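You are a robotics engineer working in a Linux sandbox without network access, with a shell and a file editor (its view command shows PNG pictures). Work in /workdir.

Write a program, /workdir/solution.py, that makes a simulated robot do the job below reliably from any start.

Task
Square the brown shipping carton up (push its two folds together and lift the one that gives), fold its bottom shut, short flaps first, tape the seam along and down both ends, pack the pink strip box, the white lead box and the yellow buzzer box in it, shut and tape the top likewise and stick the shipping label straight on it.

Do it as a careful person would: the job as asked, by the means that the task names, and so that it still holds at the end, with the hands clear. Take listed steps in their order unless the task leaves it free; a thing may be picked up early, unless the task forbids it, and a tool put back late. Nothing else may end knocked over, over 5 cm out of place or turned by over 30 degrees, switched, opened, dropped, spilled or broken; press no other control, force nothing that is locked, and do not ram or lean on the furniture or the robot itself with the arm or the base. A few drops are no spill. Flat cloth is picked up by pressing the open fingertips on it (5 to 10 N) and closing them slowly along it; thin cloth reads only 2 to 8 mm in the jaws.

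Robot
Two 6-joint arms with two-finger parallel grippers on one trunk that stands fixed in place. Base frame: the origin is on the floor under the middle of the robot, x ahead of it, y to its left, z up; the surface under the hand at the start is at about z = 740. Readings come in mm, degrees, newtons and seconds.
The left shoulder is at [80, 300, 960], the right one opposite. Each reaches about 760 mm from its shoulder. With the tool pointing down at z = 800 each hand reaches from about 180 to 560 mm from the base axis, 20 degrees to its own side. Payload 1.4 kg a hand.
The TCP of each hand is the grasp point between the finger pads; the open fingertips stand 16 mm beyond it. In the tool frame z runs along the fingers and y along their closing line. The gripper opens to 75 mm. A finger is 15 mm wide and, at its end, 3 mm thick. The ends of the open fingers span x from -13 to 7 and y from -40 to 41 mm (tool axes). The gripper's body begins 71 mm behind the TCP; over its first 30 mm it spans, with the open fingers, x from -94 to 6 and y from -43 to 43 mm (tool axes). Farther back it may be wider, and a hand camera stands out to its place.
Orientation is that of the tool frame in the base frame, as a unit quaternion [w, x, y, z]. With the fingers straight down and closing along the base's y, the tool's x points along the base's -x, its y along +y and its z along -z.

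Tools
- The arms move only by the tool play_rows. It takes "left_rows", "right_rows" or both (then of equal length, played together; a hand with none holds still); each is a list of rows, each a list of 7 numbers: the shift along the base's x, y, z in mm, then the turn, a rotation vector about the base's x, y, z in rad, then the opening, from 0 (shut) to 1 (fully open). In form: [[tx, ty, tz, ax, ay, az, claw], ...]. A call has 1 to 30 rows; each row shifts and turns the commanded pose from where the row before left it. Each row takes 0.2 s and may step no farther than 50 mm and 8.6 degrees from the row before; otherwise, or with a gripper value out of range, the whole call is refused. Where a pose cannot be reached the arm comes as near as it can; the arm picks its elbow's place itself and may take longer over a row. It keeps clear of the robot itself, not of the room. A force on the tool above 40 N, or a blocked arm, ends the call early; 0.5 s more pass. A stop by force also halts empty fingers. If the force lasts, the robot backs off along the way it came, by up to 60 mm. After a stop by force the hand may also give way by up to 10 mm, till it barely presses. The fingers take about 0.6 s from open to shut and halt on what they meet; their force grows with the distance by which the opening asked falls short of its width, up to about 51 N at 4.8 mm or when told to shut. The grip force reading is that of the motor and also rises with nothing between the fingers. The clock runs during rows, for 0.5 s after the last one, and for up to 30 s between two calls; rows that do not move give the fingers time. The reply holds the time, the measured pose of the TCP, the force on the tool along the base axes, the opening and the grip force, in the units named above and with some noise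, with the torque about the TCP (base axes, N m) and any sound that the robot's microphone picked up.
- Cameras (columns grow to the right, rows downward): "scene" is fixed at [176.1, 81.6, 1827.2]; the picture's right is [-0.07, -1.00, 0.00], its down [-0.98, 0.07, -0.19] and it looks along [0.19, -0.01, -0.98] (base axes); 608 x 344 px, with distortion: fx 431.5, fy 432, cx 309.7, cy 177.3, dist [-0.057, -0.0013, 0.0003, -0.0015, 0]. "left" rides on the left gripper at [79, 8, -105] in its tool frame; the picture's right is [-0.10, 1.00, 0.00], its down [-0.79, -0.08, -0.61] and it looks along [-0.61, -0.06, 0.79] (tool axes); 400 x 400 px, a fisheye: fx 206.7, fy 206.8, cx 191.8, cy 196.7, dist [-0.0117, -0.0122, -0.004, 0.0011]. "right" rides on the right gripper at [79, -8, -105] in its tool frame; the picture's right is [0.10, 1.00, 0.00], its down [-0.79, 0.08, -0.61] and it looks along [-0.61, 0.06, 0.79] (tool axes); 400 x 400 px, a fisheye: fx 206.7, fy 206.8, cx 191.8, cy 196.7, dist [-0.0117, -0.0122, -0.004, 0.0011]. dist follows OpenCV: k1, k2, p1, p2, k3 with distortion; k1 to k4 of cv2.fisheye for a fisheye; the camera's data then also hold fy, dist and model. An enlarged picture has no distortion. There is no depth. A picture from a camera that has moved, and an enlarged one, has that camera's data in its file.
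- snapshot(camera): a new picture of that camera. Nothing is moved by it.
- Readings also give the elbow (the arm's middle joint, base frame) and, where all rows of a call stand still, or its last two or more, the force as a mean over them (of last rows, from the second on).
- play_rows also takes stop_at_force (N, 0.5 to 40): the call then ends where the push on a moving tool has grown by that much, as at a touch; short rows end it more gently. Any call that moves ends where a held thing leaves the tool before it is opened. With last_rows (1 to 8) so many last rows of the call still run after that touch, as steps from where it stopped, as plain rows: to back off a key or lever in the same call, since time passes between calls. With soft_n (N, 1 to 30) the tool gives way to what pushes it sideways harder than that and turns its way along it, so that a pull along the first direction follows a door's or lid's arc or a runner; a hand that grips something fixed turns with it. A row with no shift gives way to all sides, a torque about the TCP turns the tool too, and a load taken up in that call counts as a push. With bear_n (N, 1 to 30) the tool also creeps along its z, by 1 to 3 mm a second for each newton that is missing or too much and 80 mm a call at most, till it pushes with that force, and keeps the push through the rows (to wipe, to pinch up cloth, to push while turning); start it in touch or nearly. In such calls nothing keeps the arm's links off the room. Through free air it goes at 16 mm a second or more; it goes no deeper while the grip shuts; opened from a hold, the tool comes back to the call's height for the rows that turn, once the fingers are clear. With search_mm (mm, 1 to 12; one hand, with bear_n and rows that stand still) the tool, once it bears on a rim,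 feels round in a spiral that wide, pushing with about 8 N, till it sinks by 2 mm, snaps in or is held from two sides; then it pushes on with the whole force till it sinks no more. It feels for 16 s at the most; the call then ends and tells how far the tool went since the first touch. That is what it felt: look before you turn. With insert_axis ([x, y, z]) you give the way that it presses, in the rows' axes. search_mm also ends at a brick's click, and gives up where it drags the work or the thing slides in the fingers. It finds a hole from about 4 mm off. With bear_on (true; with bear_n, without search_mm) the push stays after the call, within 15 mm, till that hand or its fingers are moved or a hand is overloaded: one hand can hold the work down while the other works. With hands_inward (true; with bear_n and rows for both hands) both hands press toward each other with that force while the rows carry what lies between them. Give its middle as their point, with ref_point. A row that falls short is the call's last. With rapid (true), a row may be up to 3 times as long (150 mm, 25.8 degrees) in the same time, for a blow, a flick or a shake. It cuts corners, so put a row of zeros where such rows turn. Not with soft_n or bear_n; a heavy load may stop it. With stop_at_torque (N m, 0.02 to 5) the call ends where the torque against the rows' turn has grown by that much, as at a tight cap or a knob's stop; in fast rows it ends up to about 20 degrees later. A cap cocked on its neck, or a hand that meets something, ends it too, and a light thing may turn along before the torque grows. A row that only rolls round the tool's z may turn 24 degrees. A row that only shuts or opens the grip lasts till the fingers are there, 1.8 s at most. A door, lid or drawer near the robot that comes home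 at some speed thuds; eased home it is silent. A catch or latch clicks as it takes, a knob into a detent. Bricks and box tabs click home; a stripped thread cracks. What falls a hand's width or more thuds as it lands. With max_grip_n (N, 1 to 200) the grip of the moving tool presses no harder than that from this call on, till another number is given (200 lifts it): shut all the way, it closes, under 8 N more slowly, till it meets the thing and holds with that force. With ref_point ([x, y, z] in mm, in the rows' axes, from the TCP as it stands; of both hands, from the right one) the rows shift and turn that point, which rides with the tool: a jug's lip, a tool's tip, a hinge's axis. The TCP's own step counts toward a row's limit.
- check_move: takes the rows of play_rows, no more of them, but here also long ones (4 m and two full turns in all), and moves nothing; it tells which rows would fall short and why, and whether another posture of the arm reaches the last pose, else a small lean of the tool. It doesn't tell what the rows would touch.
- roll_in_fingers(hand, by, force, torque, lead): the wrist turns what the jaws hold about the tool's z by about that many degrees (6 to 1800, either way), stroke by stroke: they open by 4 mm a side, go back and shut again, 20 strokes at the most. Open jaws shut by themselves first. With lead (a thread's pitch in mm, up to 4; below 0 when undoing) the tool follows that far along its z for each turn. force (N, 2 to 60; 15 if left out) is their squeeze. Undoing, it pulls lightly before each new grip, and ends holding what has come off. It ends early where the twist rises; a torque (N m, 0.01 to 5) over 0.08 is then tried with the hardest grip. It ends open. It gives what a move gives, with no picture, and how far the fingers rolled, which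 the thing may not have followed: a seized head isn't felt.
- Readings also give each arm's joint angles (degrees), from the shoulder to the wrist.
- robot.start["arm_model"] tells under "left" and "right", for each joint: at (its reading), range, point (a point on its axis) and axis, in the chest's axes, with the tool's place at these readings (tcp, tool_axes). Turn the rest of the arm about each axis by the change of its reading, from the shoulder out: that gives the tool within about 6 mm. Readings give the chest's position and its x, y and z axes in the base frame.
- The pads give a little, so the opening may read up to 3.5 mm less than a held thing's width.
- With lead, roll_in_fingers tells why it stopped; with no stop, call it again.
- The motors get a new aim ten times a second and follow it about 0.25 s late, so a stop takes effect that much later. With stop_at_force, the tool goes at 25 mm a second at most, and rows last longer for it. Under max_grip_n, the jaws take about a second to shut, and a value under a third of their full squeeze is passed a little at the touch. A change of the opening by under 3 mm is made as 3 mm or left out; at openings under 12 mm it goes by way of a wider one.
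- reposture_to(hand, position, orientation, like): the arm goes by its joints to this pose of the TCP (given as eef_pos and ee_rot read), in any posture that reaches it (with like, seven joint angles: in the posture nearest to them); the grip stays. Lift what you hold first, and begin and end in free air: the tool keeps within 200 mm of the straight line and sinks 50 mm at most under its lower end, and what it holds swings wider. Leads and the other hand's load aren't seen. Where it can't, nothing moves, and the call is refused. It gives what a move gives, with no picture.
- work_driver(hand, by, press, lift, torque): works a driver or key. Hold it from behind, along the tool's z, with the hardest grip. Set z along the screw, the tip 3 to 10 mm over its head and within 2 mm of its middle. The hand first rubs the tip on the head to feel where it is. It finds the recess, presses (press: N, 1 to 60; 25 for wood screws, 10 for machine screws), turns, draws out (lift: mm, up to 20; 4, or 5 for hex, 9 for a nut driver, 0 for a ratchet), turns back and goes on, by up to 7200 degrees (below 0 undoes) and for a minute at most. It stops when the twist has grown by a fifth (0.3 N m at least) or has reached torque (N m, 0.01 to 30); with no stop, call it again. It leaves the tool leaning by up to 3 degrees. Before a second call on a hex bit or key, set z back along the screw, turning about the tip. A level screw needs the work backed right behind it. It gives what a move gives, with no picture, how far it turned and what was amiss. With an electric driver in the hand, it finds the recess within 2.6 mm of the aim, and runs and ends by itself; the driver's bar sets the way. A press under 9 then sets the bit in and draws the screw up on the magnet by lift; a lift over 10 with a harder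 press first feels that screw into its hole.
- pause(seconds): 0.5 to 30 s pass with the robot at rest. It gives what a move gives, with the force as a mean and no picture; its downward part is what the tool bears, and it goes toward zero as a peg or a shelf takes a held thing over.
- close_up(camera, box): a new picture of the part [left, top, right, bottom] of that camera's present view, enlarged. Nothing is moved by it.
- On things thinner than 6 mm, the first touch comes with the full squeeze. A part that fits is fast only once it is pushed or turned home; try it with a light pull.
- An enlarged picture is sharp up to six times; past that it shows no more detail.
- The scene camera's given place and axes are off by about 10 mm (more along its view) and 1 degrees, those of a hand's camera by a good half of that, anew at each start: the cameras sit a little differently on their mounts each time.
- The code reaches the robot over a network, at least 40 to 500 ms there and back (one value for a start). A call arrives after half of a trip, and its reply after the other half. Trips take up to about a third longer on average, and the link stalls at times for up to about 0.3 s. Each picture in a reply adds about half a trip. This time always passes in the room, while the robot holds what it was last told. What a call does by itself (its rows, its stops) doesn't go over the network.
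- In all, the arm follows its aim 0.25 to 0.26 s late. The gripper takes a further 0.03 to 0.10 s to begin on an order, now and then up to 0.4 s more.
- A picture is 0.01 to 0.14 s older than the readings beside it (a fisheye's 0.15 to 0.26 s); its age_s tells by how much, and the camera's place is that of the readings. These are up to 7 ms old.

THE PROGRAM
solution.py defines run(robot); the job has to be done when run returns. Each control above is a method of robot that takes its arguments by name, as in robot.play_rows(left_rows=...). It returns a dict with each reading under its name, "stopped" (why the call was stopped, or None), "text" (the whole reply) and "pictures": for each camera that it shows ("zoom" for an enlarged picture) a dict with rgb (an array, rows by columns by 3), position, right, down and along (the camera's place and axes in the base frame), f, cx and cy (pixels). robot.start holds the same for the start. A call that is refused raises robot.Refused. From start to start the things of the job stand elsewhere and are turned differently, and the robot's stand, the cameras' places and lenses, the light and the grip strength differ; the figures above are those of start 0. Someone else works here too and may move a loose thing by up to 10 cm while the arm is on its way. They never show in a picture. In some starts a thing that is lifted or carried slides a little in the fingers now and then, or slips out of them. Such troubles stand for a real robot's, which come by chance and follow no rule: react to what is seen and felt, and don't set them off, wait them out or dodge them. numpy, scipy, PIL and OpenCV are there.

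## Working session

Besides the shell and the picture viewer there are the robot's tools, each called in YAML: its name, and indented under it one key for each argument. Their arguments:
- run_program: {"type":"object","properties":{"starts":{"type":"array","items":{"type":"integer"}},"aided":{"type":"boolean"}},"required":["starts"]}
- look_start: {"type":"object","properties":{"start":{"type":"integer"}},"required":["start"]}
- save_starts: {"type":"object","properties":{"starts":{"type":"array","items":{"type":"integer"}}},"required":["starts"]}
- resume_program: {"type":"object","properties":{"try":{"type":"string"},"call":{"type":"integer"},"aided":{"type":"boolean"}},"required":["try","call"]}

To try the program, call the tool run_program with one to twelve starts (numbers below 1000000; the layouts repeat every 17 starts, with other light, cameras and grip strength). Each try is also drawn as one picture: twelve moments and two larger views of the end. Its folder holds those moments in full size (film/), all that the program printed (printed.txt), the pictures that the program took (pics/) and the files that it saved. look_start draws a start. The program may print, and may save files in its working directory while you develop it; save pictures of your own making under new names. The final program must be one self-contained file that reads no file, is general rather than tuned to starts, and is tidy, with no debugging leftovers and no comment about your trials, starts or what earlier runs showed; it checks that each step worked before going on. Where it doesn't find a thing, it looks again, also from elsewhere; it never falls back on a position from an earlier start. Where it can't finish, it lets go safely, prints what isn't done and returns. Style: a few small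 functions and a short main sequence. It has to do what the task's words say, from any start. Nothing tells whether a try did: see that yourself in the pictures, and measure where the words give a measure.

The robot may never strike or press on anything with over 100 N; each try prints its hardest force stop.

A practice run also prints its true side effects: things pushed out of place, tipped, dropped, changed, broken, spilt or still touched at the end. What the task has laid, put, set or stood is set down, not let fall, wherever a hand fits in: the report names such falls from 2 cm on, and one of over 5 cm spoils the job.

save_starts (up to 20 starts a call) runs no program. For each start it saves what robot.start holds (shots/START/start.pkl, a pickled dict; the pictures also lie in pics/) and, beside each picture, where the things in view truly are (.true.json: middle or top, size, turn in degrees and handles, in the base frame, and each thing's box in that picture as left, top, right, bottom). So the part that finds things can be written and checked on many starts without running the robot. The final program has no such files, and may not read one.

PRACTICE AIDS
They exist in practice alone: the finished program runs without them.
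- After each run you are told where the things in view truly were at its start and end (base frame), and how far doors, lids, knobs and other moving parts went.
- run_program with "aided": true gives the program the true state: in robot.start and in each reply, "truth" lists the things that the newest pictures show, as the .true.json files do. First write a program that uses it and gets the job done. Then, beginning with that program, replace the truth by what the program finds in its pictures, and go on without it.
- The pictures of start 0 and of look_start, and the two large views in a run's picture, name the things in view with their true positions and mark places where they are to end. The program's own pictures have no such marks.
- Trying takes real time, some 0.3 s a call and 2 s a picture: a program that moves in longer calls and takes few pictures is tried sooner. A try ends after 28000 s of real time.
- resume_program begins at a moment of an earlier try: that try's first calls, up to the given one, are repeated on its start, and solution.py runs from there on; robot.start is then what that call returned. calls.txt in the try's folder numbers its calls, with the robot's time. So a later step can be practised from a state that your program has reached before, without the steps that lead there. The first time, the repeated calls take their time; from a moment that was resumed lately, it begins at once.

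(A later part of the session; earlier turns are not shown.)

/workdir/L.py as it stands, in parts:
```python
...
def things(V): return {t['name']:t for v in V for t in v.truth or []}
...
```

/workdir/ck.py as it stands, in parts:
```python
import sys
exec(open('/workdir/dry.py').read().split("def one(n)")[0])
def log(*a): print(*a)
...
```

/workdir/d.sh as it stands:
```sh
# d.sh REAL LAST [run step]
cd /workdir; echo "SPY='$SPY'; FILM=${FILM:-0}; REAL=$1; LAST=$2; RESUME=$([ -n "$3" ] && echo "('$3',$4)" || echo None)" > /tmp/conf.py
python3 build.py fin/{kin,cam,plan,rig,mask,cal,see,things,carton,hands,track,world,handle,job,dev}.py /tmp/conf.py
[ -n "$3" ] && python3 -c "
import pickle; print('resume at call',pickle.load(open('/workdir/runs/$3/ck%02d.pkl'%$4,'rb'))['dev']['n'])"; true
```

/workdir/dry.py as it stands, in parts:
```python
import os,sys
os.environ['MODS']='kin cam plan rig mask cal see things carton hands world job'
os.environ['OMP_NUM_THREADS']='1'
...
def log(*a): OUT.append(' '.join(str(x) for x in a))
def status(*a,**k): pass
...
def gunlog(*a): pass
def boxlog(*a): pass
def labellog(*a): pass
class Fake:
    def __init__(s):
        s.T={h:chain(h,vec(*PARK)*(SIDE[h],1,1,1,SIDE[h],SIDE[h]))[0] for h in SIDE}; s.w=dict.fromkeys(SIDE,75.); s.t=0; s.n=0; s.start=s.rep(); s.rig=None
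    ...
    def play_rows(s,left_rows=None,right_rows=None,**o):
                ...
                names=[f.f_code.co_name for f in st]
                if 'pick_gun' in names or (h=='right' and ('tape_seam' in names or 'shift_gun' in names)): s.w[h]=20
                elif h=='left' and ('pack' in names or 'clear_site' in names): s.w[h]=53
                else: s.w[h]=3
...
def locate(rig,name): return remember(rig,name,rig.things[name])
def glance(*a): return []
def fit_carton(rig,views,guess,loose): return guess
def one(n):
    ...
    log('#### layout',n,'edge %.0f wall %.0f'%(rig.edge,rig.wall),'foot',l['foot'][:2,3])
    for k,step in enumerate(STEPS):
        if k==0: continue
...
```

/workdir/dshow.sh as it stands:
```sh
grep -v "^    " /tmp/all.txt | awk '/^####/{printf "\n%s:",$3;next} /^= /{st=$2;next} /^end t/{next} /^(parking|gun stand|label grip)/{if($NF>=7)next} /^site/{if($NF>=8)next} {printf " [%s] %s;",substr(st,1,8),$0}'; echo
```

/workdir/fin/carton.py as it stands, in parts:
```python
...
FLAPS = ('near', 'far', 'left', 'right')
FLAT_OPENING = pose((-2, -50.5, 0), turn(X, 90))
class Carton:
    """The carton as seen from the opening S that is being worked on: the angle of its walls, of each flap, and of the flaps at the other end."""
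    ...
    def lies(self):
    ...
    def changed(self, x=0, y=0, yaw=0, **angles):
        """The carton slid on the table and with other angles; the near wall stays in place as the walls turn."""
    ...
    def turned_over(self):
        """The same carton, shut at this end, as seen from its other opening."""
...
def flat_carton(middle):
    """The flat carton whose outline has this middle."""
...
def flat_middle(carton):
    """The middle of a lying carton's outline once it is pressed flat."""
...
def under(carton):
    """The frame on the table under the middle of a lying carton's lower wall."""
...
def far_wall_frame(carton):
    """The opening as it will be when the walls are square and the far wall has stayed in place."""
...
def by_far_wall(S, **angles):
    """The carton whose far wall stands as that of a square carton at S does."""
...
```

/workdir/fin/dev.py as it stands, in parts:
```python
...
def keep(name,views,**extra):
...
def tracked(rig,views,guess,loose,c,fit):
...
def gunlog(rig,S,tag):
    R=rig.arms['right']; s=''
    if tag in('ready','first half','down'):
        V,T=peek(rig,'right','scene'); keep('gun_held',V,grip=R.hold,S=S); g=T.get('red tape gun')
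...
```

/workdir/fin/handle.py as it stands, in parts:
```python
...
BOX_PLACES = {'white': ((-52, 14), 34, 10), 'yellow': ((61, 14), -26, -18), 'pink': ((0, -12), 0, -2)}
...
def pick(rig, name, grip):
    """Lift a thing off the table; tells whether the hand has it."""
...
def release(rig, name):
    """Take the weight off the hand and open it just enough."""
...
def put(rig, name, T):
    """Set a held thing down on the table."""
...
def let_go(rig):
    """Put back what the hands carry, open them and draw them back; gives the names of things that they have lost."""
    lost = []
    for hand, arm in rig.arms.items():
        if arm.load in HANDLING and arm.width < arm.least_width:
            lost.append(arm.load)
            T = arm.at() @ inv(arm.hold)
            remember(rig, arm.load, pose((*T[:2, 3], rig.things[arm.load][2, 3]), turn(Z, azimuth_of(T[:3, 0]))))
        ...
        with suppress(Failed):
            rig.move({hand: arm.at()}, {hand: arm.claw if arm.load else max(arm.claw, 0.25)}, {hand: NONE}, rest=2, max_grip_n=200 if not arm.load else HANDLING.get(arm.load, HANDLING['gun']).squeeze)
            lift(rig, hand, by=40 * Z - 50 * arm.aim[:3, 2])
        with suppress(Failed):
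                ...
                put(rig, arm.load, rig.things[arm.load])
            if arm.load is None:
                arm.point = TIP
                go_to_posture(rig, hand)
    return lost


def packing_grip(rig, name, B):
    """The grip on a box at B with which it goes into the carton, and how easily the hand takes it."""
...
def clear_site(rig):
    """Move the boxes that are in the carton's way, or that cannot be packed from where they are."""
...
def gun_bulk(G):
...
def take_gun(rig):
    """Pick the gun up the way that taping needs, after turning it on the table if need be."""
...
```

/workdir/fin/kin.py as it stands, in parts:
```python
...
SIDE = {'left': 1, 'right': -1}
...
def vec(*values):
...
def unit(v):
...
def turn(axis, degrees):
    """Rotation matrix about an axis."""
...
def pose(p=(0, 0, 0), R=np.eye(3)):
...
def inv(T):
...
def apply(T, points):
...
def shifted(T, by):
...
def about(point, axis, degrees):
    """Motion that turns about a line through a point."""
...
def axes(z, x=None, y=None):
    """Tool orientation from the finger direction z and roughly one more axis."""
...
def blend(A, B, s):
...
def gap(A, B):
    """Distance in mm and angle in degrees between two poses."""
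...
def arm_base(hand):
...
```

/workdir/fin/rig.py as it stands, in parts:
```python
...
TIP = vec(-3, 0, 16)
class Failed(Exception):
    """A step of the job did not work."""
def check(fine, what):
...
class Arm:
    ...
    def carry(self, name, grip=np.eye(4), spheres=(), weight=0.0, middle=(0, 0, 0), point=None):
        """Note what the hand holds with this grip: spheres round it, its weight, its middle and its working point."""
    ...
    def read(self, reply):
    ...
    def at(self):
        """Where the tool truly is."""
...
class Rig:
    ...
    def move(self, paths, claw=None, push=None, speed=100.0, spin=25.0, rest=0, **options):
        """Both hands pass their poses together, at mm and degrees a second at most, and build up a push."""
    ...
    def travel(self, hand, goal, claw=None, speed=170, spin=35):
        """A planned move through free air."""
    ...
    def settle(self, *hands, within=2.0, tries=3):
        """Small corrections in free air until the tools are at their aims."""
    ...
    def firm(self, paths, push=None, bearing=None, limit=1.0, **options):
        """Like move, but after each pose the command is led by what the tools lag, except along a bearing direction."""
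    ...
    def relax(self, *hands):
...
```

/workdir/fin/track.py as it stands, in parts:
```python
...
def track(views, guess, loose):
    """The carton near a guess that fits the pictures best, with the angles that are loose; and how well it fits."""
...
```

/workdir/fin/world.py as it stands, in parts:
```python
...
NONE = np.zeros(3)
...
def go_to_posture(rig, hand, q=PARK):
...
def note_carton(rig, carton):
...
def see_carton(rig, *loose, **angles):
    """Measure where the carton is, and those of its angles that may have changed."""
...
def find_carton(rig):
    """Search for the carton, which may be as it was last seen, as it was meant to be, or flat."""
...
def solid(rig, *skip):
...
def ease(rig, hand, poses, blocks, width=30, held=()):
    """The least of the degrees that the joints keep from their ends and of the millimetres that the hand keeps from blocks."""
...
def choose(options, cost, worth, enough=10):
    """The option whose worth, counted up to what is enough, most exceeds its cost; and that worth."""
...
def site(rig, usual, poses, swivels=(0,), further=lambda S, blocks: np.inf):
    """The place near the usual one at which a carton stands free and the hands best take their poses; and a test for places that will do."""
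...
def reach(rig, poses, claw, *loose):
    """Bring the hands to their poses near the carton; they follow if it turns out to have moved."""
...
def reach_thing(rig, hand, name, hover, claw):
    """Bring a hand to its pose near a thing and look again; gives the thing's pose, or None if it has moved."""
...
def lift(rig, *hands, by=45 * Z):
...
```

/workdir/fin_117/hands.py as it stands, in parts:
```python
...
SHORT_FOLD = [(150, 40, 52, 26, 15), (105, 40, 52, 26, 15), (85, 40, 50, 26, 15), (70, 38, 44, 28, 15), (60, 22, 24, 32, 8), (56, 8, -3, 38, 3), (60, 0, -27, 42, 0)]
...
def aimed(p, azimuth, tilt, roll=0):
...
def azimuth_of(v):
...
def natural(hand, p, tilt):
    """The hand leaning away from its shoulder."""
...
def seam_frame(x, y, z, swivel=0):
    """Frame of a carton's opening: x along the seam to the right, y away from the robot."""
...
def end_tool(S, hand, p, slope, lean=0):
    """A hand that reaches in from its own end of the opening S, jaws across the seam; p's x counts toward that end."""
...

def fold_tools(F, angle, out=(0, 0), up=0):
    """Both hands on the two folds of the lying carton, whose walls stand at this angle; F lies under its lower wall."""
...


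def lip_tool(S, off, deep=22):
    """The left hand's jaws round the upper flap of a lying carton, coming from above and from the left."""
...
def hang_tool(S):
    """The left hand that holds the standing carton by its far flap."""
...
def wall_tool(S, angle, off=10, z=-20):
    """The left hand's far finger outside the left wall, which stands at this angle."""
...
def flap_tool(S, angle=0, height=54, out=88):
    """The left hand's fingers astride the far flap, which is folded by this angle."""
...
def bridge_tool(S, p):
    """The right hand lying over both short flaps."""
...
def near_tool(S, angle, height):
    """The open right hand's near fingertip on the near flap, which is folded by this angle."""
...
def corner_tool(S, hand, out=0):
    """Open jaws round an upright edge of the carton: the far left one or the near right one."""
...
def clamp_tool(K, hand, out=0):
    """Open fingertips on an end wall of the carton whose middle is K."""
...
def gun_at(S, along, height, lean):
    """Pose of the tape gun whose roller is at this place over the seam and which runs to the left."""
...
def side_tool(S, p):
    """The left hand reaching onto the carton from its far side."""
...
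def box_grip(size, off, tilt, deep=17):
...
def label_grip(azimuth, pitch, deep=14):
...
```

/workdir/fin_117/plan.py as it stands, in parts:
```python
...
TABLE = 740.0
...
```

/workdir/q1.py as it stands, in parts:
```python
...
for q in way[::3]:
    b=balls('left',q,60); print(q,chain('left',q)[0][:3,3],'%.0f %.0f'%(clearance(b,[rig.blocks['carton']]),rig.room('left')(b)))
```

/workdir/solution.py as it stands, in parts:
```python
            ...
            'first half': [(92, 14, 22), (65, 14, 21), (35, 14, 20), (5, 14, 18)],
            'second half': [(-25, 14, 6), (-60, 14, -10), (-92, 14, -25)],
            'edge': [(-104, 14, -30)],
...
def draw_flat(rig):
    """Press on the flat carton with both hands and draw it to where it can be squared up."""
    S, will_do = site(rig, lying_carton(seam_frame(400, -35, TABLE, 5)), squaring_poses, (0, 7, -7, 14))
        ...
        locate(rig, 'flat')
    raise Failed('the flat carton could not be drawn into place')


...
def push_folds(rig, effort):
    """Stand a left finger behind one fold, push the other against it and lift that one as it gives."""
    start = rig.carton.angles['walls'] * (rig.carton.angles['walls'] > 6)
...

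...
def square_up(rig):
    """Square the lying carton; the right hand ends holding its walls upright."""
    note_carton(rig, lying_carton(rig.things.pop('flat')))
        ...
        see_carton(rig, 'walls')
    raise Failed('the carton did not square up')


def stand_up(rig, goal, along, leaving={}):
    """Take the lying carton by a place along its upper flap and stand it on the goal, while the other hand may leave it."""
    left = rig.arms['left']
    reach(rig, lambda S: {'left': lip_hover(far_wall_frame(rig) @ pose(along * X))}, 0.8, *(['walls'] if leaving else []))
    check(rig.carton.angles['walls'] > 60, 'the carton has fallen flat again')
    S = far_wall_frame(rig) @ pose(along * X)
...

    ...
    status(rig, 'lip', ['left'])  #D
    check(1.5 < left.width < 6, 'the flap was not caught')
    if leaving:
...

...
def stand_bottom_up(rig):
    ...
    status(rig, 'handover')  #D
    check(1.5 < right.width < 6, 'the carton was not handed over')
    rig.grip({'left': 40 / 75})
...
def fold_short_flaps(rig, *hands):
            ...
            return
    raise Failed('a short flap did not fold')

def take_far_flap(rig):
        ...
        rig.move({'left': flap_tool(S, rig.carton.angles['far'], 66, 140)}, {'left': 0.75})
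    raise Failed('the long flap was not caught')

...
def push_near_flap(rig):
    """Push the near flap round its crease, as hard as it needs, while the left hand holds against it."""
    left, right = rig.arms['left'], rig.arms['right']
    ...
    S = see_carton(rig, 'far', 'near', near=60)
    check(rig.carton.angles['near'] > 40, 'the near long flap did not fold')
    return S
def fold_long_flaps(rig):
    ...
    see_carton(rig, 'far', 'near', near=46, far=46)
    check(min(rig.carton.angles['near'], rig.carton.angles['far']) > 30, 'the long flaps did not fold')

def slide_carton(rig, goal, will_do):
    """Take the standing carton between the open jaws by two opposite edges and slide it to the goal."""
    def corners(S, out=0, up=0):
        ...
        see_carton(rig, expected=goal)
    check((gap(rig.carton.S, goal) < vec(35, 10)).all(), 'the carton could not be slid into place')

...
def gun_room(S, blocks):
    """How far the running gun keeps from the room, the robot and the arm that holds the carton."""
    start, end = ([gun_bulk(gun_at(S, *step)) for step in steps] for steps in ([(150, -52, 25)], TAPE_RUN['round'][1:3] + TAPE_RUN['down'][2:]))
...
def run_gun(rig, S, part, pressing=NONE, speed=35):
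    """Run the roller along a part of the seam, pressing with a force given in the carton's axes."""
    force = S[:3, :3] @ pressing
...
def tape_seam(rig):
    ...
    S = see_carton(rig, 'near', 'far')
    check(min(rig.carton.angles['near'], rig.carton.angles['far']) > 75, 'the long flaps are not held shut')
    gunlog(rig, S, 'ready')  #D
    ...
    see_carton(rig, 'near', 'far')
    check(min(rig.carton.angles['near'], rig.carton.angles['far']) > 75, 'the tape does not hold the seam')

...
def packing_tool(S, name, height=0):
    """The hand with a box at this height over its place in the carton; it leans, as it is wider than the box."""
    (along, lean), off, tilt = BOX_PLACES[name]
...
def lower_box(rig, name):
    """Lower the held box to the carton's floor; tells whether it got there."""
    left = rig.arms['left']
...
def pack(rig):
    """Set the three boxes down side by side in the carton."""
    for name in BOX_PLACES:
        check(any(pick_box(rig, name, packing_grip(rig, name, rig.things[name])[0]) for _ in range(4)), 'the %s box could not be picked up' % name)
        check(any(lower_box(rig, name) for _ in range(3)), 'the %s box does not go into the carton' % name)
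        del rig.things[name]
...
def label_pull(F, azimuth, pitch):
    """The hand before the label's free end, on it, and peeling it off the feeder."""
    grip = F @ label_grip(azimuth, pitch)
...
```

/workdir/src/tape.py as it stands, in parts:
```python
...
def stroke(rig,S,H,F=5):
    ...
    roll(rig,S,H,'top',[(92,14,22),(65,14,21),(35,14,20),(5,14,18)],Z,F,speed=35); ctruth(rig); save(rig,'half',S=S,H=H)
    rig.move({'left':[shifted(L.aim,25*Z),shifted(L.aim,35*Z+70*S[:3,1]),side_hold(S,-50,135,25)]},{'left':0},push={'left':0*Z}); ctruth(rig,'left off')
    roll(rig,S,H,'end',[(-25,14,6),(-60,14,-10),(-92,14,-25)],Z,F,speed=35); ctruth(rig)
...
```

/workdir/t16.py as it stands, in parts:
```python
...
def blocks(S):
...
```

```bash
cd /workdir; python3 - <<'E'
p='fin/handle.py'; s=open(p).read()
a=s.index("            rig.move({hand: arm.at()}, {hand: arm.claw if"); b=s.index("            lift(rig, hand, by=40 * Z - 50")
s=s[:a]+"""            rig.move({hand: arm.at()}, push={hand: NONE})
            if arm.load is None:
                rig.grip({hand: max(arm.claw, 0.25)}, max_grip_n=200)
"""+s[b:]
s=s.replace("""            if arm.load is None:
                arm.point = TIP
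                go_to_posture(rig, hand)
""","""            if arm.load is None:
                arm.carry(None)
                go_to_posture(rig, hand)
""")
open(p,'w').write(s)
E
cat > fin/fold.py <<'E'
from handle import *

BOTTOM_UP, UPRIGHT = TABLE + 178, TABLE + 103


def lip_hover(S):
    return lip_tool(S, 8, -28) @ pose((16, 0, -12))


def squaring_poses(S):
    carton = Carton(S, walls=2)
    folds, square = fold_tools(under(carton), 0, (10, 14)), carton.changed(walls=87).S @ pose(-50 * X)
    return {'left': [folds['left'], lip_hover(square), lip_hover(square @ pose(-18 * X)), lip_tool(square, 22)], 'right': [folds['right']]}


def pressing_tools(F, spots, up=0):
    """Both hands on their spots on the flat carton whose middle is F."""
    places = {hand: apply(F, spot + up * Z) for hand, spot in spots.items()}
    return {hand: natural(hand, p, np.interp(np.linalg.norm(p - arm_base(hand)), (480, 600), (5, 24))) for hand, p in places.items()}


def draw_flat(rig):
    """Press on the flat carton with both hands and draw it to where it can be squared up."""
    S, will_do = site(rig, flat_carton(seam_frame(400, -35, TABLE, 5)), squaring_poses, (0, 7, -7, 14))
    goal = S @ inv(FLAT_OPENING)
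    for _ in range(6):
        T, rise = flat_middle(rig.carton), 150 * np.sin(np.radians(rig.carton.angles['walls']))
        if will_do(T @ FLAT_OPENING):
            return
        far, angle = gap(T, goal)
        step = blend(T, goal, min(1, 45 / max(angle, 1)))
        across = turn(Z, azimuth_of(step[:3, :3] @ T[0, :3]) / -2) @ Y
        outward = np.clip(295 - T[0, 3] + 95 * abs(across[0]), 0, 60)
        spots = {hand: apply(inv(T), T[:3, 3] + SIDE[hand] * 95 * across + outward * X) + 4.5 * Z for hand in SIDE}
        reach(rig, lambda S: pressing_tools(flat_middle(rig.carton), spots, 50 + rise), 0, 'walls')
        T = flat_middle(rig.carton)
        rig.move(pressing_tools(T, spots, 10))
        rig.settle(*SIDE)
        rig.move(pressing_tools(T, spots), push=dict.fromkeys(SIDE, -6 * Z), speed=15)
        note_carton(rig, flat_carton(step))
        for s in np.r_[np.linspace(0.15, 1, 3 + int(far / 50)), 1]:
            goals = pressing_tools(pose(blend(T, step, s)[:3, 3], blend(T, step, s * s)[:3, :3]), spots)
            ahead = {hand: (apply(P, TIP) - apply(rig.arms[hand].at(), TIP)) * (1, 1, 0) for hand, P in goals.items()}
            pushes = {hand: 3.5 * way / max(8, np.linalg.norm(way)) - 6 * Z for hand, way in ahead.items()}
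            rig.firm({hand: [P] for hand, P in goals.items()}, pushes, dict.fromkeys(SIDE, Z), speed=60)
        status(rig, 'drawn')  #D
        rig.relax(*SIDE)
        rig.move({hand: arm.at() for hand, arm in rig.arms.items()}, push=dict.fromkeys(SIDE, NONE))
        lift(rig, *SIDE, by=(50 + rise) * Z)
        see_carton(rig, 'walls')
    raise Failed('the flat carton could not be drawn into place')


def span(rig):
    return np.linalg.norm(np.subtract(*(apply(arm.at(), TIP) for arm in rig.arms.values())))


def push_folds(rig, effort):
    """Stand a left finger behind one fold, push the other against it and lift that one as it gives."""
    start = rig.carton.angles['walls'] * (rig.carton.angles['walls'] > 6)
    reach(rig, lambda S: fold_tools(under(rig.carton), start, (12, 14), 50), {'left': 0, 'right': 0.16}, 'walls')
    F, u = under(rig.carton), rig.carton.S[:3, 0]

    def push_to(angle, force):
        rig.move(fold_tools(F, angle), push={'left': force * u - 5 * Z, 'right': -force * turn(F[:3, 1], -0.33 * angle) @ u}, speed=40)
    rig.move(fold_tools(F, start, (7, 11), 14), speed=70)
    rig.settle(*SIDE)
    rig.move(fold_tools(F, start, (6, 10), 1.5), push={'left': -4 * Z, 'right': -1.5 * Z * (start == 0)}, speed=10)
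    F = shifted(F, u * (apply(inv(F) @ rig.arms['left'].at(), TIP)[0] + 115))
    rig.move(fold_tools(F, start, (0, -4)), push={'left': 3 * u - 5 * Z, 'right': -4 * u - Z}, speed=25)
    status(rig, 'touch')  #D
    flat = span(rig)
    for angle, force in ((1, effort), (7, effort), (12, effort - 2), (18, 13), (25, 10), (45, 7), (70, 5), (86, 4)):
        if angle > start:
            push_to(angle, force)
            log('    span', angle, '%.0f' % (flat - span(rig)))  #D
        if angle == 45 and start == 0 and flat - span(rig) < 12:
            push_to(20, 3)
            push_to(4, 1)
            break
    status(rig, 'squared')  #D
    rig.move({'left': rig.arms['left'].aim, 'right': shifted(rig.arms['right'].aim, -3 * Z)}, push={'left': -2 * Z, 'right': -0.5 * u - 6 * Z})
    rig.move({'left': shifted(rig.arms['left'].aim, -45 * u)}, push={'left': -Z}, speed=50)
    status(rig, 'left off')  #D
    lift(rig, 'left', by=-15 * u + 70 * Z)
    see_carton(rig, 'walls', walls=86 if angle > 45 else 2)


def square_up(rig):
    """Square the lying carton; the right hand ends holding its walls upright."""
    for effort in (20, 24, 27, 27):
        draw_flat(rig)
        push_folds(rig, effort)
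        if rig.carton.angles['walls'] > 70:
            return
        lift(rig, 'right', by=30 * rig.carton.S[:3, 0] + 50 * Z)
        see_carton(rig, 'walls')
    raise Failed('the carton did not square up')


def caught_flap(rig, hand):
    """Whether the shut jaws have the card between them; from then on its loss is noticed."""
    arm = rig.arms[hand]
    status(rig, 'flap', [hand])  #D
    arm.least_width = 1.0 * (arm.claw == 0 and 1.5 < arm.width < 6)
    return arm.least_width > 0


def stand_up(rig, goal, along, leaving={}):
    """Take the lying carton by a place along its upper flap and stand it on the goal, while the other hand may leave it."""
    left = rig.arms['left']
    reach(rig, lambda S: {'left': lip_hover(far_wall_frame(rig.carton) @ pose(along * X))}, 0.8, *(['walls'] if leaving else []))
    check(rig.carton.angles['walls'] > 60, 'the carton has fallen flat again')
    S = far_wall_frame(rig.carton) @ pose(along * X)
    pivot = apply(S, (0, -79, -103 if rig.carton.angles['other'] else -178))

    def tilted(angle, off):
        edge = apply(S, (0, 77, 77))
        return shifted(lip_tool(S, off), apply(about(pivot, S[:3, 0], -angle), edge) - edge)
    rig.move({'left': [shifted(lip_tool(S, 10, 0), -12 * S[:3, 0]), lip_tool(S, 22)]}, speed=50)
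    rig.settle('left')
    rig.move({'left': tilted(1, 11)}, {'left': 26 / 75}, speed=60)
    rig.move({'left': [tilted(8, 6), tilted(16, 2), tilted(24, 0)], **leaving}, {'left': 0}, dict.fromkeys(leaving, NONE), speed=160)
    check(caught_flap(rig, 'left'), 'the flap was not caught')
    note_carton(rig, by_far_wall(goal, **{**rig.carton.angles, **({'walls': 40} if leaving else {})}))
    if leaving:
        rig.move({'right': shifted(rig.arms['right'].aim, 90 * S[:3, 0] + 40 * S[:3, 2] - 20 * Z), 'left': shifted(left.aim, 25 * Z)})
    first, last = left.aim, hang_tool(goal @ pose(along * X))
    rig.move({'left': [shifted(blend(first, last, s), (46 * np.sin(np.pi * s) + 24 * s) * Z) for s in np.linspace(0, 1, 7)[1:]]})
    rig.settle('left')
    rig.grip({'left': 0}, max_grip_n=3)
    rig.move({'left': last}, speed=25)
    rig.settle('left', tries=2)
    rig.grip({'left': 0}, max_grip_n=200)
    status(rig, 'stood', ['left'])  #D


def erect(rig):
    """Square the flat carton and stand it on its top flaps."""
    if rig.carton.lies():
        clear_site(rig)
        square_up(rig)
        goal = site(rig, Carton(seam_frame(385, -40, BOTTOM_UP)), lambda S: {'left': [hang_tool(S @ pose(-50 * X)), flap_tool(S, 69)], 'right': [end_tool(S, 'right', (70, 81, 97), 42)]})[0]
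        holding, u = rig.arms['right'].aim, rig.carton.S[:3, 0]
        stand_up(rig, goal, -50, {'right': [shifted(holding, 30 * u + 40 * Z), shifted(holding, 70 * u + 50 * Z)]})
        see_carton(rig, 'walls')


def overbend(rig):
    """Hand the standing carton to the right hand, and bend its corners past square so that they stay open."""
    left, right = rig.arms['left'], rig.arms['right']
    reach(rig, lambda S: {'right': end_tool(far_wall_frame(rig.carton), 'right', (70, 81, 97), 42)}, 0.5, 'walls')
    S = far_wall_frame(rig.carton)
    rig.move({'right': end_tool(S, 'right', (40, 81, 46), 42)}, speed=60)
    rig.settle('right')
    rig.move({'right': end_tool(S, 'right', (40, 77, 46), 42)}, {'right': 0}, rest=3)
    check(caught_flap(rig, 'right'), 'the carton was not handed over')
    if left.least_width:
        rig.grip({'left': 40 / 75})
        rig.move({'left': [shifted(left.aim, S[:3, :3] @ by) for by in ((-35, 0, 40), (-80, -15, 55), (-130, -40, 55))], 'right': right.aim}, push={'left': NONE, 'right': -2 * Z})
    see_carton(rig, 'walls')
    S, walls = far_wall_frame(rig.carton), rig.carton.angles['walls']
    rig.travel('left', wall_tool(S, walls, 60, 40), 1)
    rig.move({'left': wall_tool(S, walls, 35), 'right': right.aim}, push={'right': -2 * Z})
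    rig.settle('left')
    rig.move({'left': [wall_tool(S, angle) for angle in np.linspace(walls, 126, 12)]}, push={'left': 3 * S[:3, 0]}, speed=60)
    rig.move({'left': end_tool(S, 'left', (185, -28, 10), 48)}, push={'left': NONE}, speed=70)
    note_carton(rig, by_far_wall(S, walls=80))
    see_carton(rig, 'walls')
    check(rig.carton.angles['walls'] > 72, 'the carton does not stay square')


def fold_short_flaps(rig, *hands):
    """Each hand pushes the short flap at its end in and down into the opening; tells whether they stay there."""
    reach(rig, lambda S: {hand: shifted(short_tool(far_wall_frame(rig.carton), hand, 0), 12 * Z) for hand in hands}, 0, 'walls', *hands)
    S = far_wall_frame(rig.carton)
    way = {hand: [short_tool(S, hand, k) for k in range(7)] for hand in hands}
    push = {hand: [S[:3, :3] @ turn(Y, SIDE[hand] * a) @ (SIDE[hand] * f, 0, 0) for f, a in ((4, 0), (5, 10), (4, 35), (3, 65), (3, 90), (3, 105))] for hand in hands}
    rig.move({hand: way[hand][0] for hand in hands})
    rig.settle(*hands)
    rig.move({hand: way[hand][1:4] for hand in hands}, push={hand: push[hand][:3] for hand in hands}, speed=22)
    short_by = max(-SIDE[hand] * apply(inv(S) @ rig.arms[hand].at(), TIP)[0] for hand in hands) - 70
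    log('    short by %.0f' % short_by)  #D
    if short_by < 26:
        rig.move({hand: way[hand][4:] for hand in hands}, push={hand: push[hand][3:] for hand in hands}, speed=30)
        status(rig, 'short', hands)  #D
    away = ((75, 0, 25), (150, 10, 70)) if short_by < 26 else ((150, 30, 60),)
    rig.move({hand: [end_tool(S, hand, p, 42) for p in away] for hand in hands}, push=dict.fromkeys(hands, NONE), speed=70)
    note_carton(rig, Carton(S, **{**rig.carton.angles, 'walls': 90, **dict.fromkeys(hands, 62)}))
    see_carton(rig, 'walls', *hands)
    return min(rig.carton.angles[hand] for hand in hands) > 42


def take_far_flap(rig):
    """Take the far flap with the left hand, leaning it out a little unless it is folded already."""
    for _ in range(3):
        if rig.arms['left'].least_width:
            return
        angle = rig.carton.angles['far'] if rig.carton.angles['far'] > 18 else -2
        S = reach(rig, lambda S: {'left': flap_tool(S, angle, 66, 140)}, 0.75, 'far')
        rig.move({'left': flap_tool(S, angle)}, speed=60)
        rig.settle('left')
        rig.grip({'left': 0})
        if not caught_flap(rig, 'left'):
            rig.move({'left': flap_tool(S, angle, 66, 140)}, {'left': 0.75})
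    check(rig.arms['left'].least_width, 'the long flap was not caught')


def fold_bottom_short_flaps(rig):
    """One hand holds the carton by its far flap while the other folds the short flap at its end."""
    if rig.carton.angles['left'] < 42:
        overbend(rig)
        check(any(fold_short_flaps(rig, 'left') for _ in range(2)), 'a short flap did not fold')
    take_far_flap(rig)
    if rig.arms['right'].least_width:
        rig.grip({'right': 0.8})
        rig.move({'right': [end_tool(rig.carton.S, 'right', p, 42) for p in ((70, 77, 80), (120, 68, 92), (160, 45, 85))]}, push={'right': NONE})
    for _ in range(3):
        if fold_short_flaps(rig, 'right'):
            return
        rig.move({'left': about(apply(rig.carton.S, (0, 77, 0)), rig.carton.S[:3, 0], -5) @ rig.arms['left'].aim}, push={'left': -3 * Z})
    raise Failed('a short flap did not fold')


def fold_top_short_flaps(rig):
    check(any(fold_short_flaps(rig, *SIDE) for _ in range(2)), 'a short flap did not fold')


def long_flap_poses(S):
    return {'left': [flap_tool(S, 0, 70, 155), flap_tool(S, 69), flap_tool(S, 66, 62, 150)],
            'right': [bridge_tool(S, (-52, -44, 2)), near_tool(S, -14, 60)]}


def fold_far_flap(rig):
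    """Fold the far flap, which is in the left hand, while the right one keeps the short flaps down."""
    left, S = rig.arms['left'], rig.carton.S
    goal, will_do = site(rig, Carton(seam_frame(405, -55, S[2, 3]), **rig.carton.angles), long_flap_poses, (0, -5, -10))
    if not will_do(S):
        held = inv(S) @ left.aim
        note_carton(rig, Carton(goal, **rig.carton.angles))
        rig.firm({'left': [blend(S, goal, s) @ held for s in (0.3, 0.6, 1, 1)]}, speed=60)
        rig.relax('left')
        S = see_carton(rig)
    if rig.carton.angles['far'] < 30:
        S = reach(rig, lambda S: {'right': bridge_tool(S, (20, -34, 100))}, 0)
        rig.move({'right': bridge_tool(S, (-50, -44, 55)), 'left': flap_tool(S)})
        rig.settle('right')
        rig.move({'right': bridge_tool(S, (-52, -44, 2))}, push={'right': -4 * Z}, speed=40)
        rig.move({'left': [flap_tool(S, angle) for angle in (14, 27, 40)]}, push={'left': NONE}, spin=14)
        rig.move({'right': [bridge_tool(S, (-40, -44, 40)), bridge_tool(S, (20, -44, 100))]}, push={'right': NONE})
    rig.move({'left': [flap_tool(S, angle) for angle in (52, 62, 69)]}, spin=14)
    status(rig, 'far', ['left'])  #D
    note_carton(rig, rig.carton.changed(far=68, left=89, right=89))


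def push_near_flap(rig):
    """Push the near flap round its crease, as hard as it needs, while the left hand holds against it."""
    left, right = rig.arms['left'], rig.arms['right']
    S = reach(rig, lambda S: {'right': shifted(near_tool(S, -14, 60), 40 * Z)}, 1, 'far', 'near')
    check(rig.carton.angles['far'] > 45, 'the far long flap did not fold')
    rig.move({'right': near_tool(S, -14, 60)})
    rig.settle('right')
    rig.move({'right': near_tool(S, 0, 60)}, speed=40)
    held, angle, force = inv(left.at()) @ S, 0, 6
    left.point = apply(held, (-20, 25, 19))
    for _ in range(14):
        across, down = force * np.cos(np.radians(angle)), force * np.sin(np.radians(angle)) + 1.5
        rig.move({'right': near_tool(S, angle + 8, 60), 'left': left.aim}, push={'right': across * S[:3, 1] - down * Z, 'left': (2 - across) * S[:3, 1]}, speed=40)
        tip = apply(inv(left.at() @ held) @ right.at(), TIP) + 39 * Y
        reached = np.degrees(np.arctan2(tip[1] + 5, tip[2]))
        log('    near', '%.0f %.0f' % (reached, force), tip)  #D
        angle, force = max(angle, reached), np.clip(force + 0.25 * (angle + 7 - reached), 4, 12)
        if angle > 46:
            break
    rig.move({'left': left.aim, 'right': near_tool(S, 62, 52)}, push={'left': NONE, 'right': 2 * S[:3, 1] - 8 * Z}, speed=40)
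    left.point = TIP
    check(angle > 33, 'the near long flap did not fold')
    return see_carton(rig, 'far', near=65)


def fold_long_flaps(rig):
    """Fold the far flap over the short ones, push the near one after it and crease both."""
    if min(rig.carton.angles['near'], rig.carton.angles['far']) < 30:
        take_far_flap(rig)
        fold_far_flap(rig)
        S = push_near_flap(rig)
        rig.grip({'left': 16 / 75})
        rig.move({'left': [flap_tool(S, 68, 58, 112), flap_tool(S, 66, 62, 150)]}, speed=40)
        rig.move({'right': end_tool(S, 'right', (-10, 0, 3), 34)}, {'right': 40 / 75}, {'right': -14 * Z}, speed=30, rest=3)
        rig.move({'right': [end_tool(S, 'right', p, 34) for p in ((0, 0, 40), (40, 0, 85))]}, push={'right': NONE})
        see_carton(rig, 'far', 'near', near=46, far=46)
        check(min(rig.carton.angles['near'], rig.carton.angles['far']) > 30, 'the long flaps did not fold')


def slide_carton(rig, goal, will_do):
    """Take the standing carton between the open jaws by two opposite edges and slide it to the goal."""
    def corners(S, out=0, up=0):
        return {hand: shifted(corner_tool(S, hand, out), up * Z) for hand in SIDE}

    def squeeze(S):
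        return {hand: SIDE[hand] * 6 * S[:3, :3] @ unit((114, -79, 0)) for hand in SIDE}
    for _ in range(4):
        if will_do(rig.carton.S):
            return
        S = reach(rig, lambda S: corners(S, 42, 15), 0.75)
        rig.move(corners(S, 16))
        rig.settle(*SIDE)
        rig.move(corners(S), push=squeeze(S), speed=30)
        way = [blend(S, goal, s) for s in np.linspace(0, 1, 7)[1:]]
        note_carton(rig, Carton(goal, **rig.carton.angles))
        rig.move({hand: [corners(G)[hand] for G in way] for hand in SIDE}, push={hand: [squeeze(G)[hand] for G in way] for hand in SIDE}, speed=60)
        rig.settle(*SIDE, within=3, tries=2)
        status(rig, 'slid')  #D
        rig.move({hand: [corners(goal, 16)[hand], corners(goal, 42, 15)[hand]] for hand in SIDE}, push=dict.fromkeys(SIDE, NONE), speed=60)
        see_carton(rig)
    check((gap(rig.carton.S, goal) < vec(35, 10)).all(), 'the carton could not be slid into place')
E
python3 - <<'E'
p='/workdir/fin/hands.py'; s=open(p).read()
s=s.replace('''def fold_tools(''','''def short_tool(S, hand, stage):
    """A hand on its way to folding the short flap at its end."""
    return end_tool(S, hand, SHORT_FOLD[stage][:3], *SHORT_FOLD[stage][3:])


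def fold_tools(''')
open(p,'w').write(s)
E
cat > fin/job.py <<'E'
from fold import *

TAPE_RUN = {'up': [(126, -52, 25), (126, -34, 25), (126, -16, 25)],
            'over': [(132, -4, 25), (132, 22, 24), (112, 26, 23), (96, 24, 22), (94, 20, 22)],
            'first half': [(92, 14, 22), (65, 14, 21), (35, 14, 20), (5, 14, 18)],
            'second half': [(-25, 14, 6), (-60, 14, -10), (-92, 14, -25)],
            'edge': [(-104, 14, -30)],
            'round': [(-120, 22, -38), (-138, 16, -48), (-138, -16, -55), (-134, -22, -55)],
            'down': [(-126, -22, -55), (-126, -40, -55), (-126, -56, -55)],
            'cut': [(-132, -58, -28)],
            'away': [(-160, -72, -25)]}
TIPPING = [(0, 882), (15, 898), (30, 903), (45, 898), (60, 880), (72, 855), (80, 835), (82, 819)]


def taping_poses(S):
    run = [TAPE_RUN[part][-1] for part in ('second half', 'round', 'down', 'away')] + [(140, -52, 25)]
    return {'right': [gun_at(S, *step) @ GRIP_TO_TAPE for step in run], 'left': [end_tool(S, 'left', (80, 0, 3), 34), side_tool(S, (10, 100, 25))]}


def gun_room(S, blocks):
    """How far the running gun keeps from the room, the robot and the arm that holds the carton."""
    start, end = ([gun_bulk(gun_at(S, *step)) for step in steps] for steps in ([(150, -52, 25)], TAPE_RUN['round'][1:3] + TAPE_RUN['down'][2:]))
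    return min(clearance(np.vstack(start), blocks[1:]), clearance(np.vstack(end), blocks[1:], whole_arm('left', side_tool(S, (40, 50, 0)), 0)) + 12)


def run_gun(rig, S, part, pressing=NONE, speed=35):
    """Run the roller along a part of the seam, pressing with a force given in the carton's axes."""
    force = S[:3, :3] @ pressing
    bearing = {'right': unit(force)} if force.any() else None
    rig.firm({'right': [gun_at(S, *step) @ rig.arms['right'].hold for step in TAPE_RUN[part]]}, {'right': force}, bearing, speed=speed, spin=14 if part == 'cut' else 25)
    gunlog(rig, S, part)  #D


def hold_shut(rig):
    """Hold the long flaps down with the left hand and bring the gun before the carton's right end."""
    S = reach(rig, lambda S: {'left': end_tool(S, 'left', (80, 0, 68), 34)}, 1, 'near', 'far')
    rig.move({'left': end_tool(S, 'left', (80, 0, 20), 34)}, push={'left': -6 * Z}, speed=40)
    rig.move({'left': end_tool(S, 'left', (80, 0, 3), 34)}, {'left': 40 / 75}, {'left': -14 * Z}, speed=30)
    note_carton(rig, rig.carton.changed(near=90, far=90))
    S = reach(rig, lambda S: {'right': gun_at(S, 160, -30, 25) @ rig.arms['right'].hold}, None, 'near', 'far')
    check(min(rig.carton.angles['near'], rig.carton.angles['far']) > 72, 'the long flaps are not held shut')
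    return S


def lay_tape(rig, S):
    """Tape up the right end, along the seam and down the left end, and cut; the left hand makes way and holds the carton."""
    left = rig.arms['left']
    gunlog(rig, S, 'ready')  #D
    rig.move({'right': gun_at(S, 140, -52, 25) @ rig.arms['right'].hold})
    rig.settle('right')
    run_gun(rig, S, 'up', -5 * X, 25)
    run_gun(rig, S, 'over')
    run_gun(rig, S, 'first half', -5 * Z)
    rig.move({'left': [shifted(left.aim, 25 * Z), shifted(left.aim, 35 * Z + 70 * S[:3, 1]), side_tool(S, (-50, 135, 25))]}, {'left': 0}, {'left': NONE})
    run_gun(rig, S, 'second half', -5 * Z)
    rig.move({'left': [side_tool(S, (10, 100, 25)), side_tool(S, (40, 50, 25))]})
    rig.move({'left': side_tool(S, (40, 50, 0))}, push={'left': -12 * Z}, speed=40)
    run_gun(rig, S, 'edge', -5 * Z)
    run_gun(rig, S, 'round')
    run_gun(rig, S, 'down', 5 * X, 25)
    run_gun(rig, S, 'cut', 3 * X)
    rig.relax('right')
    run_gun(rig, S, 'away', speed=30)
    rig.relax('right')
    rig.move({'left': [side_tool(S, (40, 55, 30)), side_tool(S, (-30, 130, 30))]}, push={'left': NONE})


def look_at_seam(rig):
    """Pictures of the seam and of both its ends."""
    S = rig.carton.S
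    for hand in SIDE:
        rig.travel(hand, end_tool(S, hand, (160, 0, 35), 25), 1)
    views = glance(rig, S[:3, 3])
    keep('seam', views, S=S, angles=rig.carton.angles)  #D
    return views


def tape_seam(rig):
    """Tape the seam that is uppermost, along it and down both ends."""
    usual = Carton(seam_frame(390, -80, rig.carton.S[2, 3], 45), **rig.carton.angles)
    slide_carton(rig, *site(rig, usual, taping_poses, (0, -8, 8, -16, 16, -24), gun_room))
    go_to_posture(rig, 'left')
    take_gun(rig)
    lift(rig, 'right', by=90 * Z)
    lay_tape(rig, hold_shut(rig))
    go_to_posture(rig, 'left')
    lift(rig, 'right', by=150 * Z)
    rig.travel('right', shifted(rig.things['gun'] @ rig.arms['right'].hold, 70 * Z))
    put(rig, 'gun', rig.things['gun'])
    see_carton(rig)
    look_at_seam(rig)
    see_carton(rig, 'near', 'far')
    check(min(rig.carton.angles['near'], rig.carton.angles['far']) > 70, 'the tape does not hold the seam')
    note_carton(rig, rig.carton.changed(near=90, far=90))


def tipping_poses(S):
    frames = [pose((*S[:2, 3], z), S[:3, :3] @ turn(X, -angle)) for angle, z in TIPPING[::2] + TIPPING[-1:]]
    return {hand: [clamp_tool(K, hand, 15) for K in frames] for hand in SIDE}


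def tip_over(rig):
    """Tip the carton on its side between both hands."""
    goal, will_do = site(rig, Carton(seam_frame(415, 0, BOTTOM_UP), **rig.carton.angles), tipping_poses)
    slide_carton(rig, goal, will_do)

    def clamps(K, out=0):
        return {hand: clamp_tool(K, hand, out) for hand in SIDE}
    K = reach(rig, lambda S: clamps(shifted(S, -51.5 * Z), 30), 0.73) @ pose(-51.5 * Z)
    rig.move(clamps(K, 12))
    rig.settle(*SIDE)
    rig.move(clamps(K), push={hand: SIDE[hand] * 10 * K[:3, 0] for hand in SIDE}, speed=30)
    note_carton(rig, Carton(pose((*goal[:2, 3], TABLE + 79), goal[:3, :3] @ turn(X, -90)) @ pose(50.5 * Z), **rig.carton.angles).turned_over())
    way = [pose((*G[:2, 3], z), G[:3, :3] @ turn(X, -angle)) for angle, z in TIPPING for G in [blend(K, goal, angle / 82)]]
    rig.move({hand: [clamps(G)[hand] for G in way] for hand in SIDE}, speed=60)
    status(rig, 'tipped')  #D
    rig.move({hand: [clamps(way[-1], 12)[hand], shifted(clamps(way[-1], 25)[hand], 20 * Z)] for hand in SIDE}, push=dict.fromkeys(SIDE, NONE), speed=60)
    see_carton(rig)
    lift(rig, *SIDE, by=70 * Z)
    go_to_posture(rig, 'right')


def packing_tool(S, name, height=0):
    """The hand with a box at this height over its place in the carton; it leans, as it is wider than the box."""
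    (along, lean), off, tilt = BOX_PLACES[name]
    aside = np.sign(lean) * np.interp(height, (48, 130), (16, 6))
    T = S @ pose((along, aside, BOXES[name][2] / 2 - 92 + height), turn(Z, 180)) @ box_grip(BOXES[name], off, tilt)
    T = about(T[:3, 3], S[:3, 1], np.interp(height, (85, 130, 180), (tilt, min(tilt, 0), min(tilt, -6))) - tilt) @ T
    return about(T[:3, 3] + 72 * Z, S[:3, 0], lean * np.interp(height, (48, 130), (1, 0))) @ T


def packing_poses(S):
    return {'left': [short_tool(S, 'left', 0)] + [packing_tool(S, name, 180) for name in BOXES], 'right': [short_tool(S, 'right', 0)]}


def packing_site(rig):
    return site(rig, Carton(seam_frame(385, 45, UPRIGHT), other=90), packing_poses)


def turn_over(rig):
    """Tip the carton on its side, then stand it on its bottom by a top flap."""
    if not rig.carton.angles['other']:
        tip_over(rig)
    if rig.carton.lies():
        stand_up(rig, packing_site(rig)[0], -5)
        rig.move({'left': rig.arms['left'].aim}, {'left': 0.7}, {'left': NONE}, rest=2)
        lift(rig, 'left', by=-55 * rig.arms['left'].aim[:3, 2])
        see_carton(rig, *FLAPS)


def lower_box(rig, name):
    """Lower the held box to the carton's floor; tells whether it got there."""
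    left = rig.arms['left']
    S = reach(rig, lambda S: {'left': packing_tool(S, name, 180)}, None)
    for height in (130, 85, 48, 22, -2):
        rig.move({'left': packing_tool(S, name, height)}, speed=70 if height > 30 else 35)
        rig.settle('left', tries=2 if height > 0 else 0)
        status(rig, 'down %d' % height, ['left'])  #D
        if left.at()[2, 3] > left.aim[2, 3] + 13:
            rig.move({'left': [packing_tool(S, name, back) for back in (48, 85, 130, 180) if back > height]})
            return False
    release(rig, name)
    del rig.things[name]
    rig.move({'left': [packing_tool(S, name, height) for height in (35, 85, 130, 175)]})
    return True


def fetch_box(rig, name):
    clear_site(rig)
    return pick(rig, name, packing_grip(rig, name, rig.things[name])[0])


def pack(rig):
    """Set the three boxes down side by side in the carton."""
    for name in BOX_PLACES:
        if name in rig.things:
            check(any(fetch_box(rig, name) for _ in range(4)), 'the %s box could not be picked up' % name)
            check(any(lower_box(rig, name) for _ in range(3)), 'the %s box does not go into the carton' % name)
            see_carton(rig)
            boxlog(rig)  #D


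def label_tool(S, grip, back, height):
    return S @ pose((-back, -33, height + 2), turn(Z, 180)) @ grip


def label_pull(F, azimuth, pitch):
    """The hand before the label's free end, on it, and peeling it off the feeder."""
    grip = F @ label_grip(azimuth, pitch)
    return [F @ label_grip(azimuth, pitch, -30), grip, shifted(grip, -25 * F[:3, 0] + 20 * Z), shifted(F @ label_grip(azimuth, pitch - 8), -40 * F[:3, 0] + 120 * Z)]


def take_label(rig):
    """Slide the carton to where it can be labelled, and pull the label off the feeder."""
    ways = itertools.product(range(-40, 41, 10), (30, 22, 38, 46))
    way, value = choose(ways, lambda w: 0.1 * abs(w[0]) + 0.2 * abs(w[1] - 30), lambda w: ease(rig, 'right', label_pull(rig.things['label'], *w), solid(rig, 'label'), 40))
    log('label grip', way, value)  #D
    grip = label_grip(way[0], way[1] + 2)
    usual = Carton(seam_frame(400, 20, UPRIGHT, 0), **rig.carton.angles)
    slide_carton(rig, *site(rig, usual, lambda S: {'right': [label_tool(S, grip, 23, 110), label_tool(S, grip, 0, 6), label_tool(S, grip, -50, 22)]}, range(-30, 31, 10)))
    go_to_posture(rig, 'left')
    F = reach_thing(rig, 'right', 'label', label_grip(*way, -30), 40 / 75)
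    check(F is not None, 'the label feeder has moved')
    rig.move({'right': F @ label_grip(*way)}, speed=40)
    rig.settle('right')
    rig.grip({'right': 0})
    rig.move({'right': label_pull(F, *way)[2:]}, speed=50)
    labellog(rig, 'up')  #D
    rig.arms['right'].carry('label', grip, [(*apply(grip, (-3, 0, z)), 42) for z in (40, 90)])


def stick_label(rig):
    """Lay the label on the top, along the seam, and press it on."""
    right = rig.arms['right']
    if right.load is None:
        take_label(rig)
    grip = right.hold
    S = reach(rig, lambda S: {'right': label_tool(S, grip, 23, 112)}, None)
    labellog(rig, 'over')  #D
    for back, height in ((23, 85), (15, 60), (5, 35), (0, 15), (0, 6)):
        rig.move({'right': label_tool(S, grip, back, height)}, speed=40)
        rig.settle('right')

    def dab(along, height):
        return aimed(apply(S, (along, -33, height + 5)), -68, 48)
    rig.travel('left', dab(-40, 40), 0)
    rig.move({'left': dab(-40, 0)}, push={'left': -7 * Z}, speed=30)
    rig.move({'right': label_tool(S, grip, 0, 11)}, {'right': 14 / 75})
    rig.move({'right': shifted(label_tool(S, grip, 0, 22), -47 * unit(right.aim[:3, 2] * (1, 1, 0)))}, speed=30)
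    right.carry(None)
    go_to_posture(rig, 'right')
    for along in (0, 40):
        lift(rig, 'left', by=14 * Z)
        rig.move({'left': dab(along, 14)})
        rig.move({'left': dab(along, 0)}, push={'left': -7 * Z}, speed=30)
        status(rig, 'dab', ['left'])  #D
    lift(rig, 'left')
    labellog(rig, 'end')  #D
    look_at_seam(rig)  #D


def withdraw(rig):
    for hand in SIDE:
        go_to_posture(rig, hand)


def attempt(rig, step, tries=4):
    """Do a step; after a mishap let go, look again and take the step up from where things stand."""
    for k in range(tries):
        try:
            if k and rig.carton is not None:
                find_carton(rig)
                for name in list(rig.things):
                    locate(rig, name)
            return step(rig)
        except (Failed, rig.robot.Refused) as mishap:
            log('MISHAP', mishap, 'call', DEV['n'])  #D
            let_go(rig)
            if k == tries - 1:
                raise Failed(mishap)


STEPS = [(survey, 'finding the things'), (erect, 'squaring the carton up'),
         (fold_bottom_short_flaps, "folding the bottom's short flaps"), (fold_long_flaps, "folding the bottom's long flaps"),
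         (tape_seam, 'taping the bottom'), (turn_over, 'turning the carton over'), (pack, 'packing the boxes'),
         (fold_top_short_flaps, "folding the top's short flaps"), (fold_long_flaps, "folding the top's long flaps"),
         (tape_seam, 'taping the top'), (put_gun_back, 'putting the tape gun back'), (stick_label, 'sticking the label on'),
         (withdraw, 'drawing the hands back')]


def run(robot):
    rig = Rig(robot)
    for k, (step, _) in enumerate(STEPS):
        try:
            attempt(rig, step)
        except Failed as mishap:
            print('Stopped, as %s. Not done: %s.' % (mishap, ', '.join(aim for _, aim in STEPS[k:])))
            return
E
sed -i 's/world,handle,job,dev/world,handle,fold,job,dev/' d.sh
python3 - <<'E'
p='/workdir/fin/handle.py'; s=open(p).read()
s=s.replace('''    """Put back what the hands carry, open them and draw them back; gives the names of things that they have lost."""
    lost = []
''','''    """Put back what the hands carry, open them and draw them back."""
''').replace("            lost.append(arm.load)\n","").replace("    return lost\n","")
open(p,'w').write(s)
p='/workdir/dry.py'; s=open(p).read()
s=s.replace("hands world job","hands track world handle fold job")
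s=s.replace("def fit_carton(rig,views,guess,loose): return guess","def track(views,guess,loose): return guess,1\ndef tracked(*a): pass\ndef keep(*a,**k): pass\nDEV={'n':0}")
s=s.replace("if 'pick_gun' in names or (h=='right' and ('tape_seam' in names or 'shift_gun' in names))","if h=='right' and ('tape_seam' in names or 'shift_gun' in names)")
s=s.replace("elif h=='left' and ('pack' in names or 'clear_site' in names)","elif h=='left' and ('pack' in names or 'clear_site' in names)")
s=s.replace("    for k,step in enumerate(STEPS):","    note_carton(rig,flat_carton(rig.things.pop('flat'))); del rig.blocks['flat']\n    for k,(step,_) in enumerate(STEPS):")
s=s.replace("class Fake:","class Fake:\n    Refused=KeyError")
open(p,'w').write(s)
E
bash d.sh 1 99; cat dall.sh; python3 dry.py 5
```

```text
DUPLICATE NAMES ['run']
cd /workdir; (python3 dry.py 0 1 2 3 4 5 6 7 8 > /tmp/a.txt &  python3 dry.py 9 10 11 12 13 14 15 16 > /tmp/b.txt; wait); cat /tmp/a.txt /tmp/b.txt | sed 's/np.float64//; s/array//' | grep -v "^    " | cut -c1-110 > /tmp/all.txt
bash dshow.sh
#### layout 5 edge 225 wall 456 foot [ 625. -112.]
= erect cpu 3 t 117
parking white (0, 0, 0, 0) 10
     to (420, 370, 180) 10
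parking yellow (0, 0, -30, 0) 10
     to (640, 370, 180) 10
parking pink (180, 0, 0, 0) 10
     to (300, 355, 300) 7
site (0, -20, 7) worth 10
    span 1 20
    span 7 40
    span 12 60
    span 18 80
    span 25 100
    span 45 120
    span 70 160
    span 86 180
site (-10, 0, 0) worth 10
= fold_bottom_short_flaps cpu 0 t 171
    short by -3
    short by -4
= fold_long_flaps cpu 0 t 217
site (0, 0, 0) worth 10
    near 9 6 [-26.   4.  58.]
    near 18 5 [-26.  14.  57.]
    near 27 5 [-26.  23.  54.]
    near 36 4 [-26.  32.  50.]
    near 47 4 [-28.  43.  45.]
= tape_seam cpu 1 t 356
site (-10, 0, 0) worth 10
gun stand (-40, 0, 20) -11 -> 10
UNREACHABLE right [ 489. -202.  960.] (array([  10.,   62.,   14.,  119.,   20., -128.]), np.float64(-31.18024903780973))
FAILED the right hand cannot reach its place
end t 356 calls 188
```

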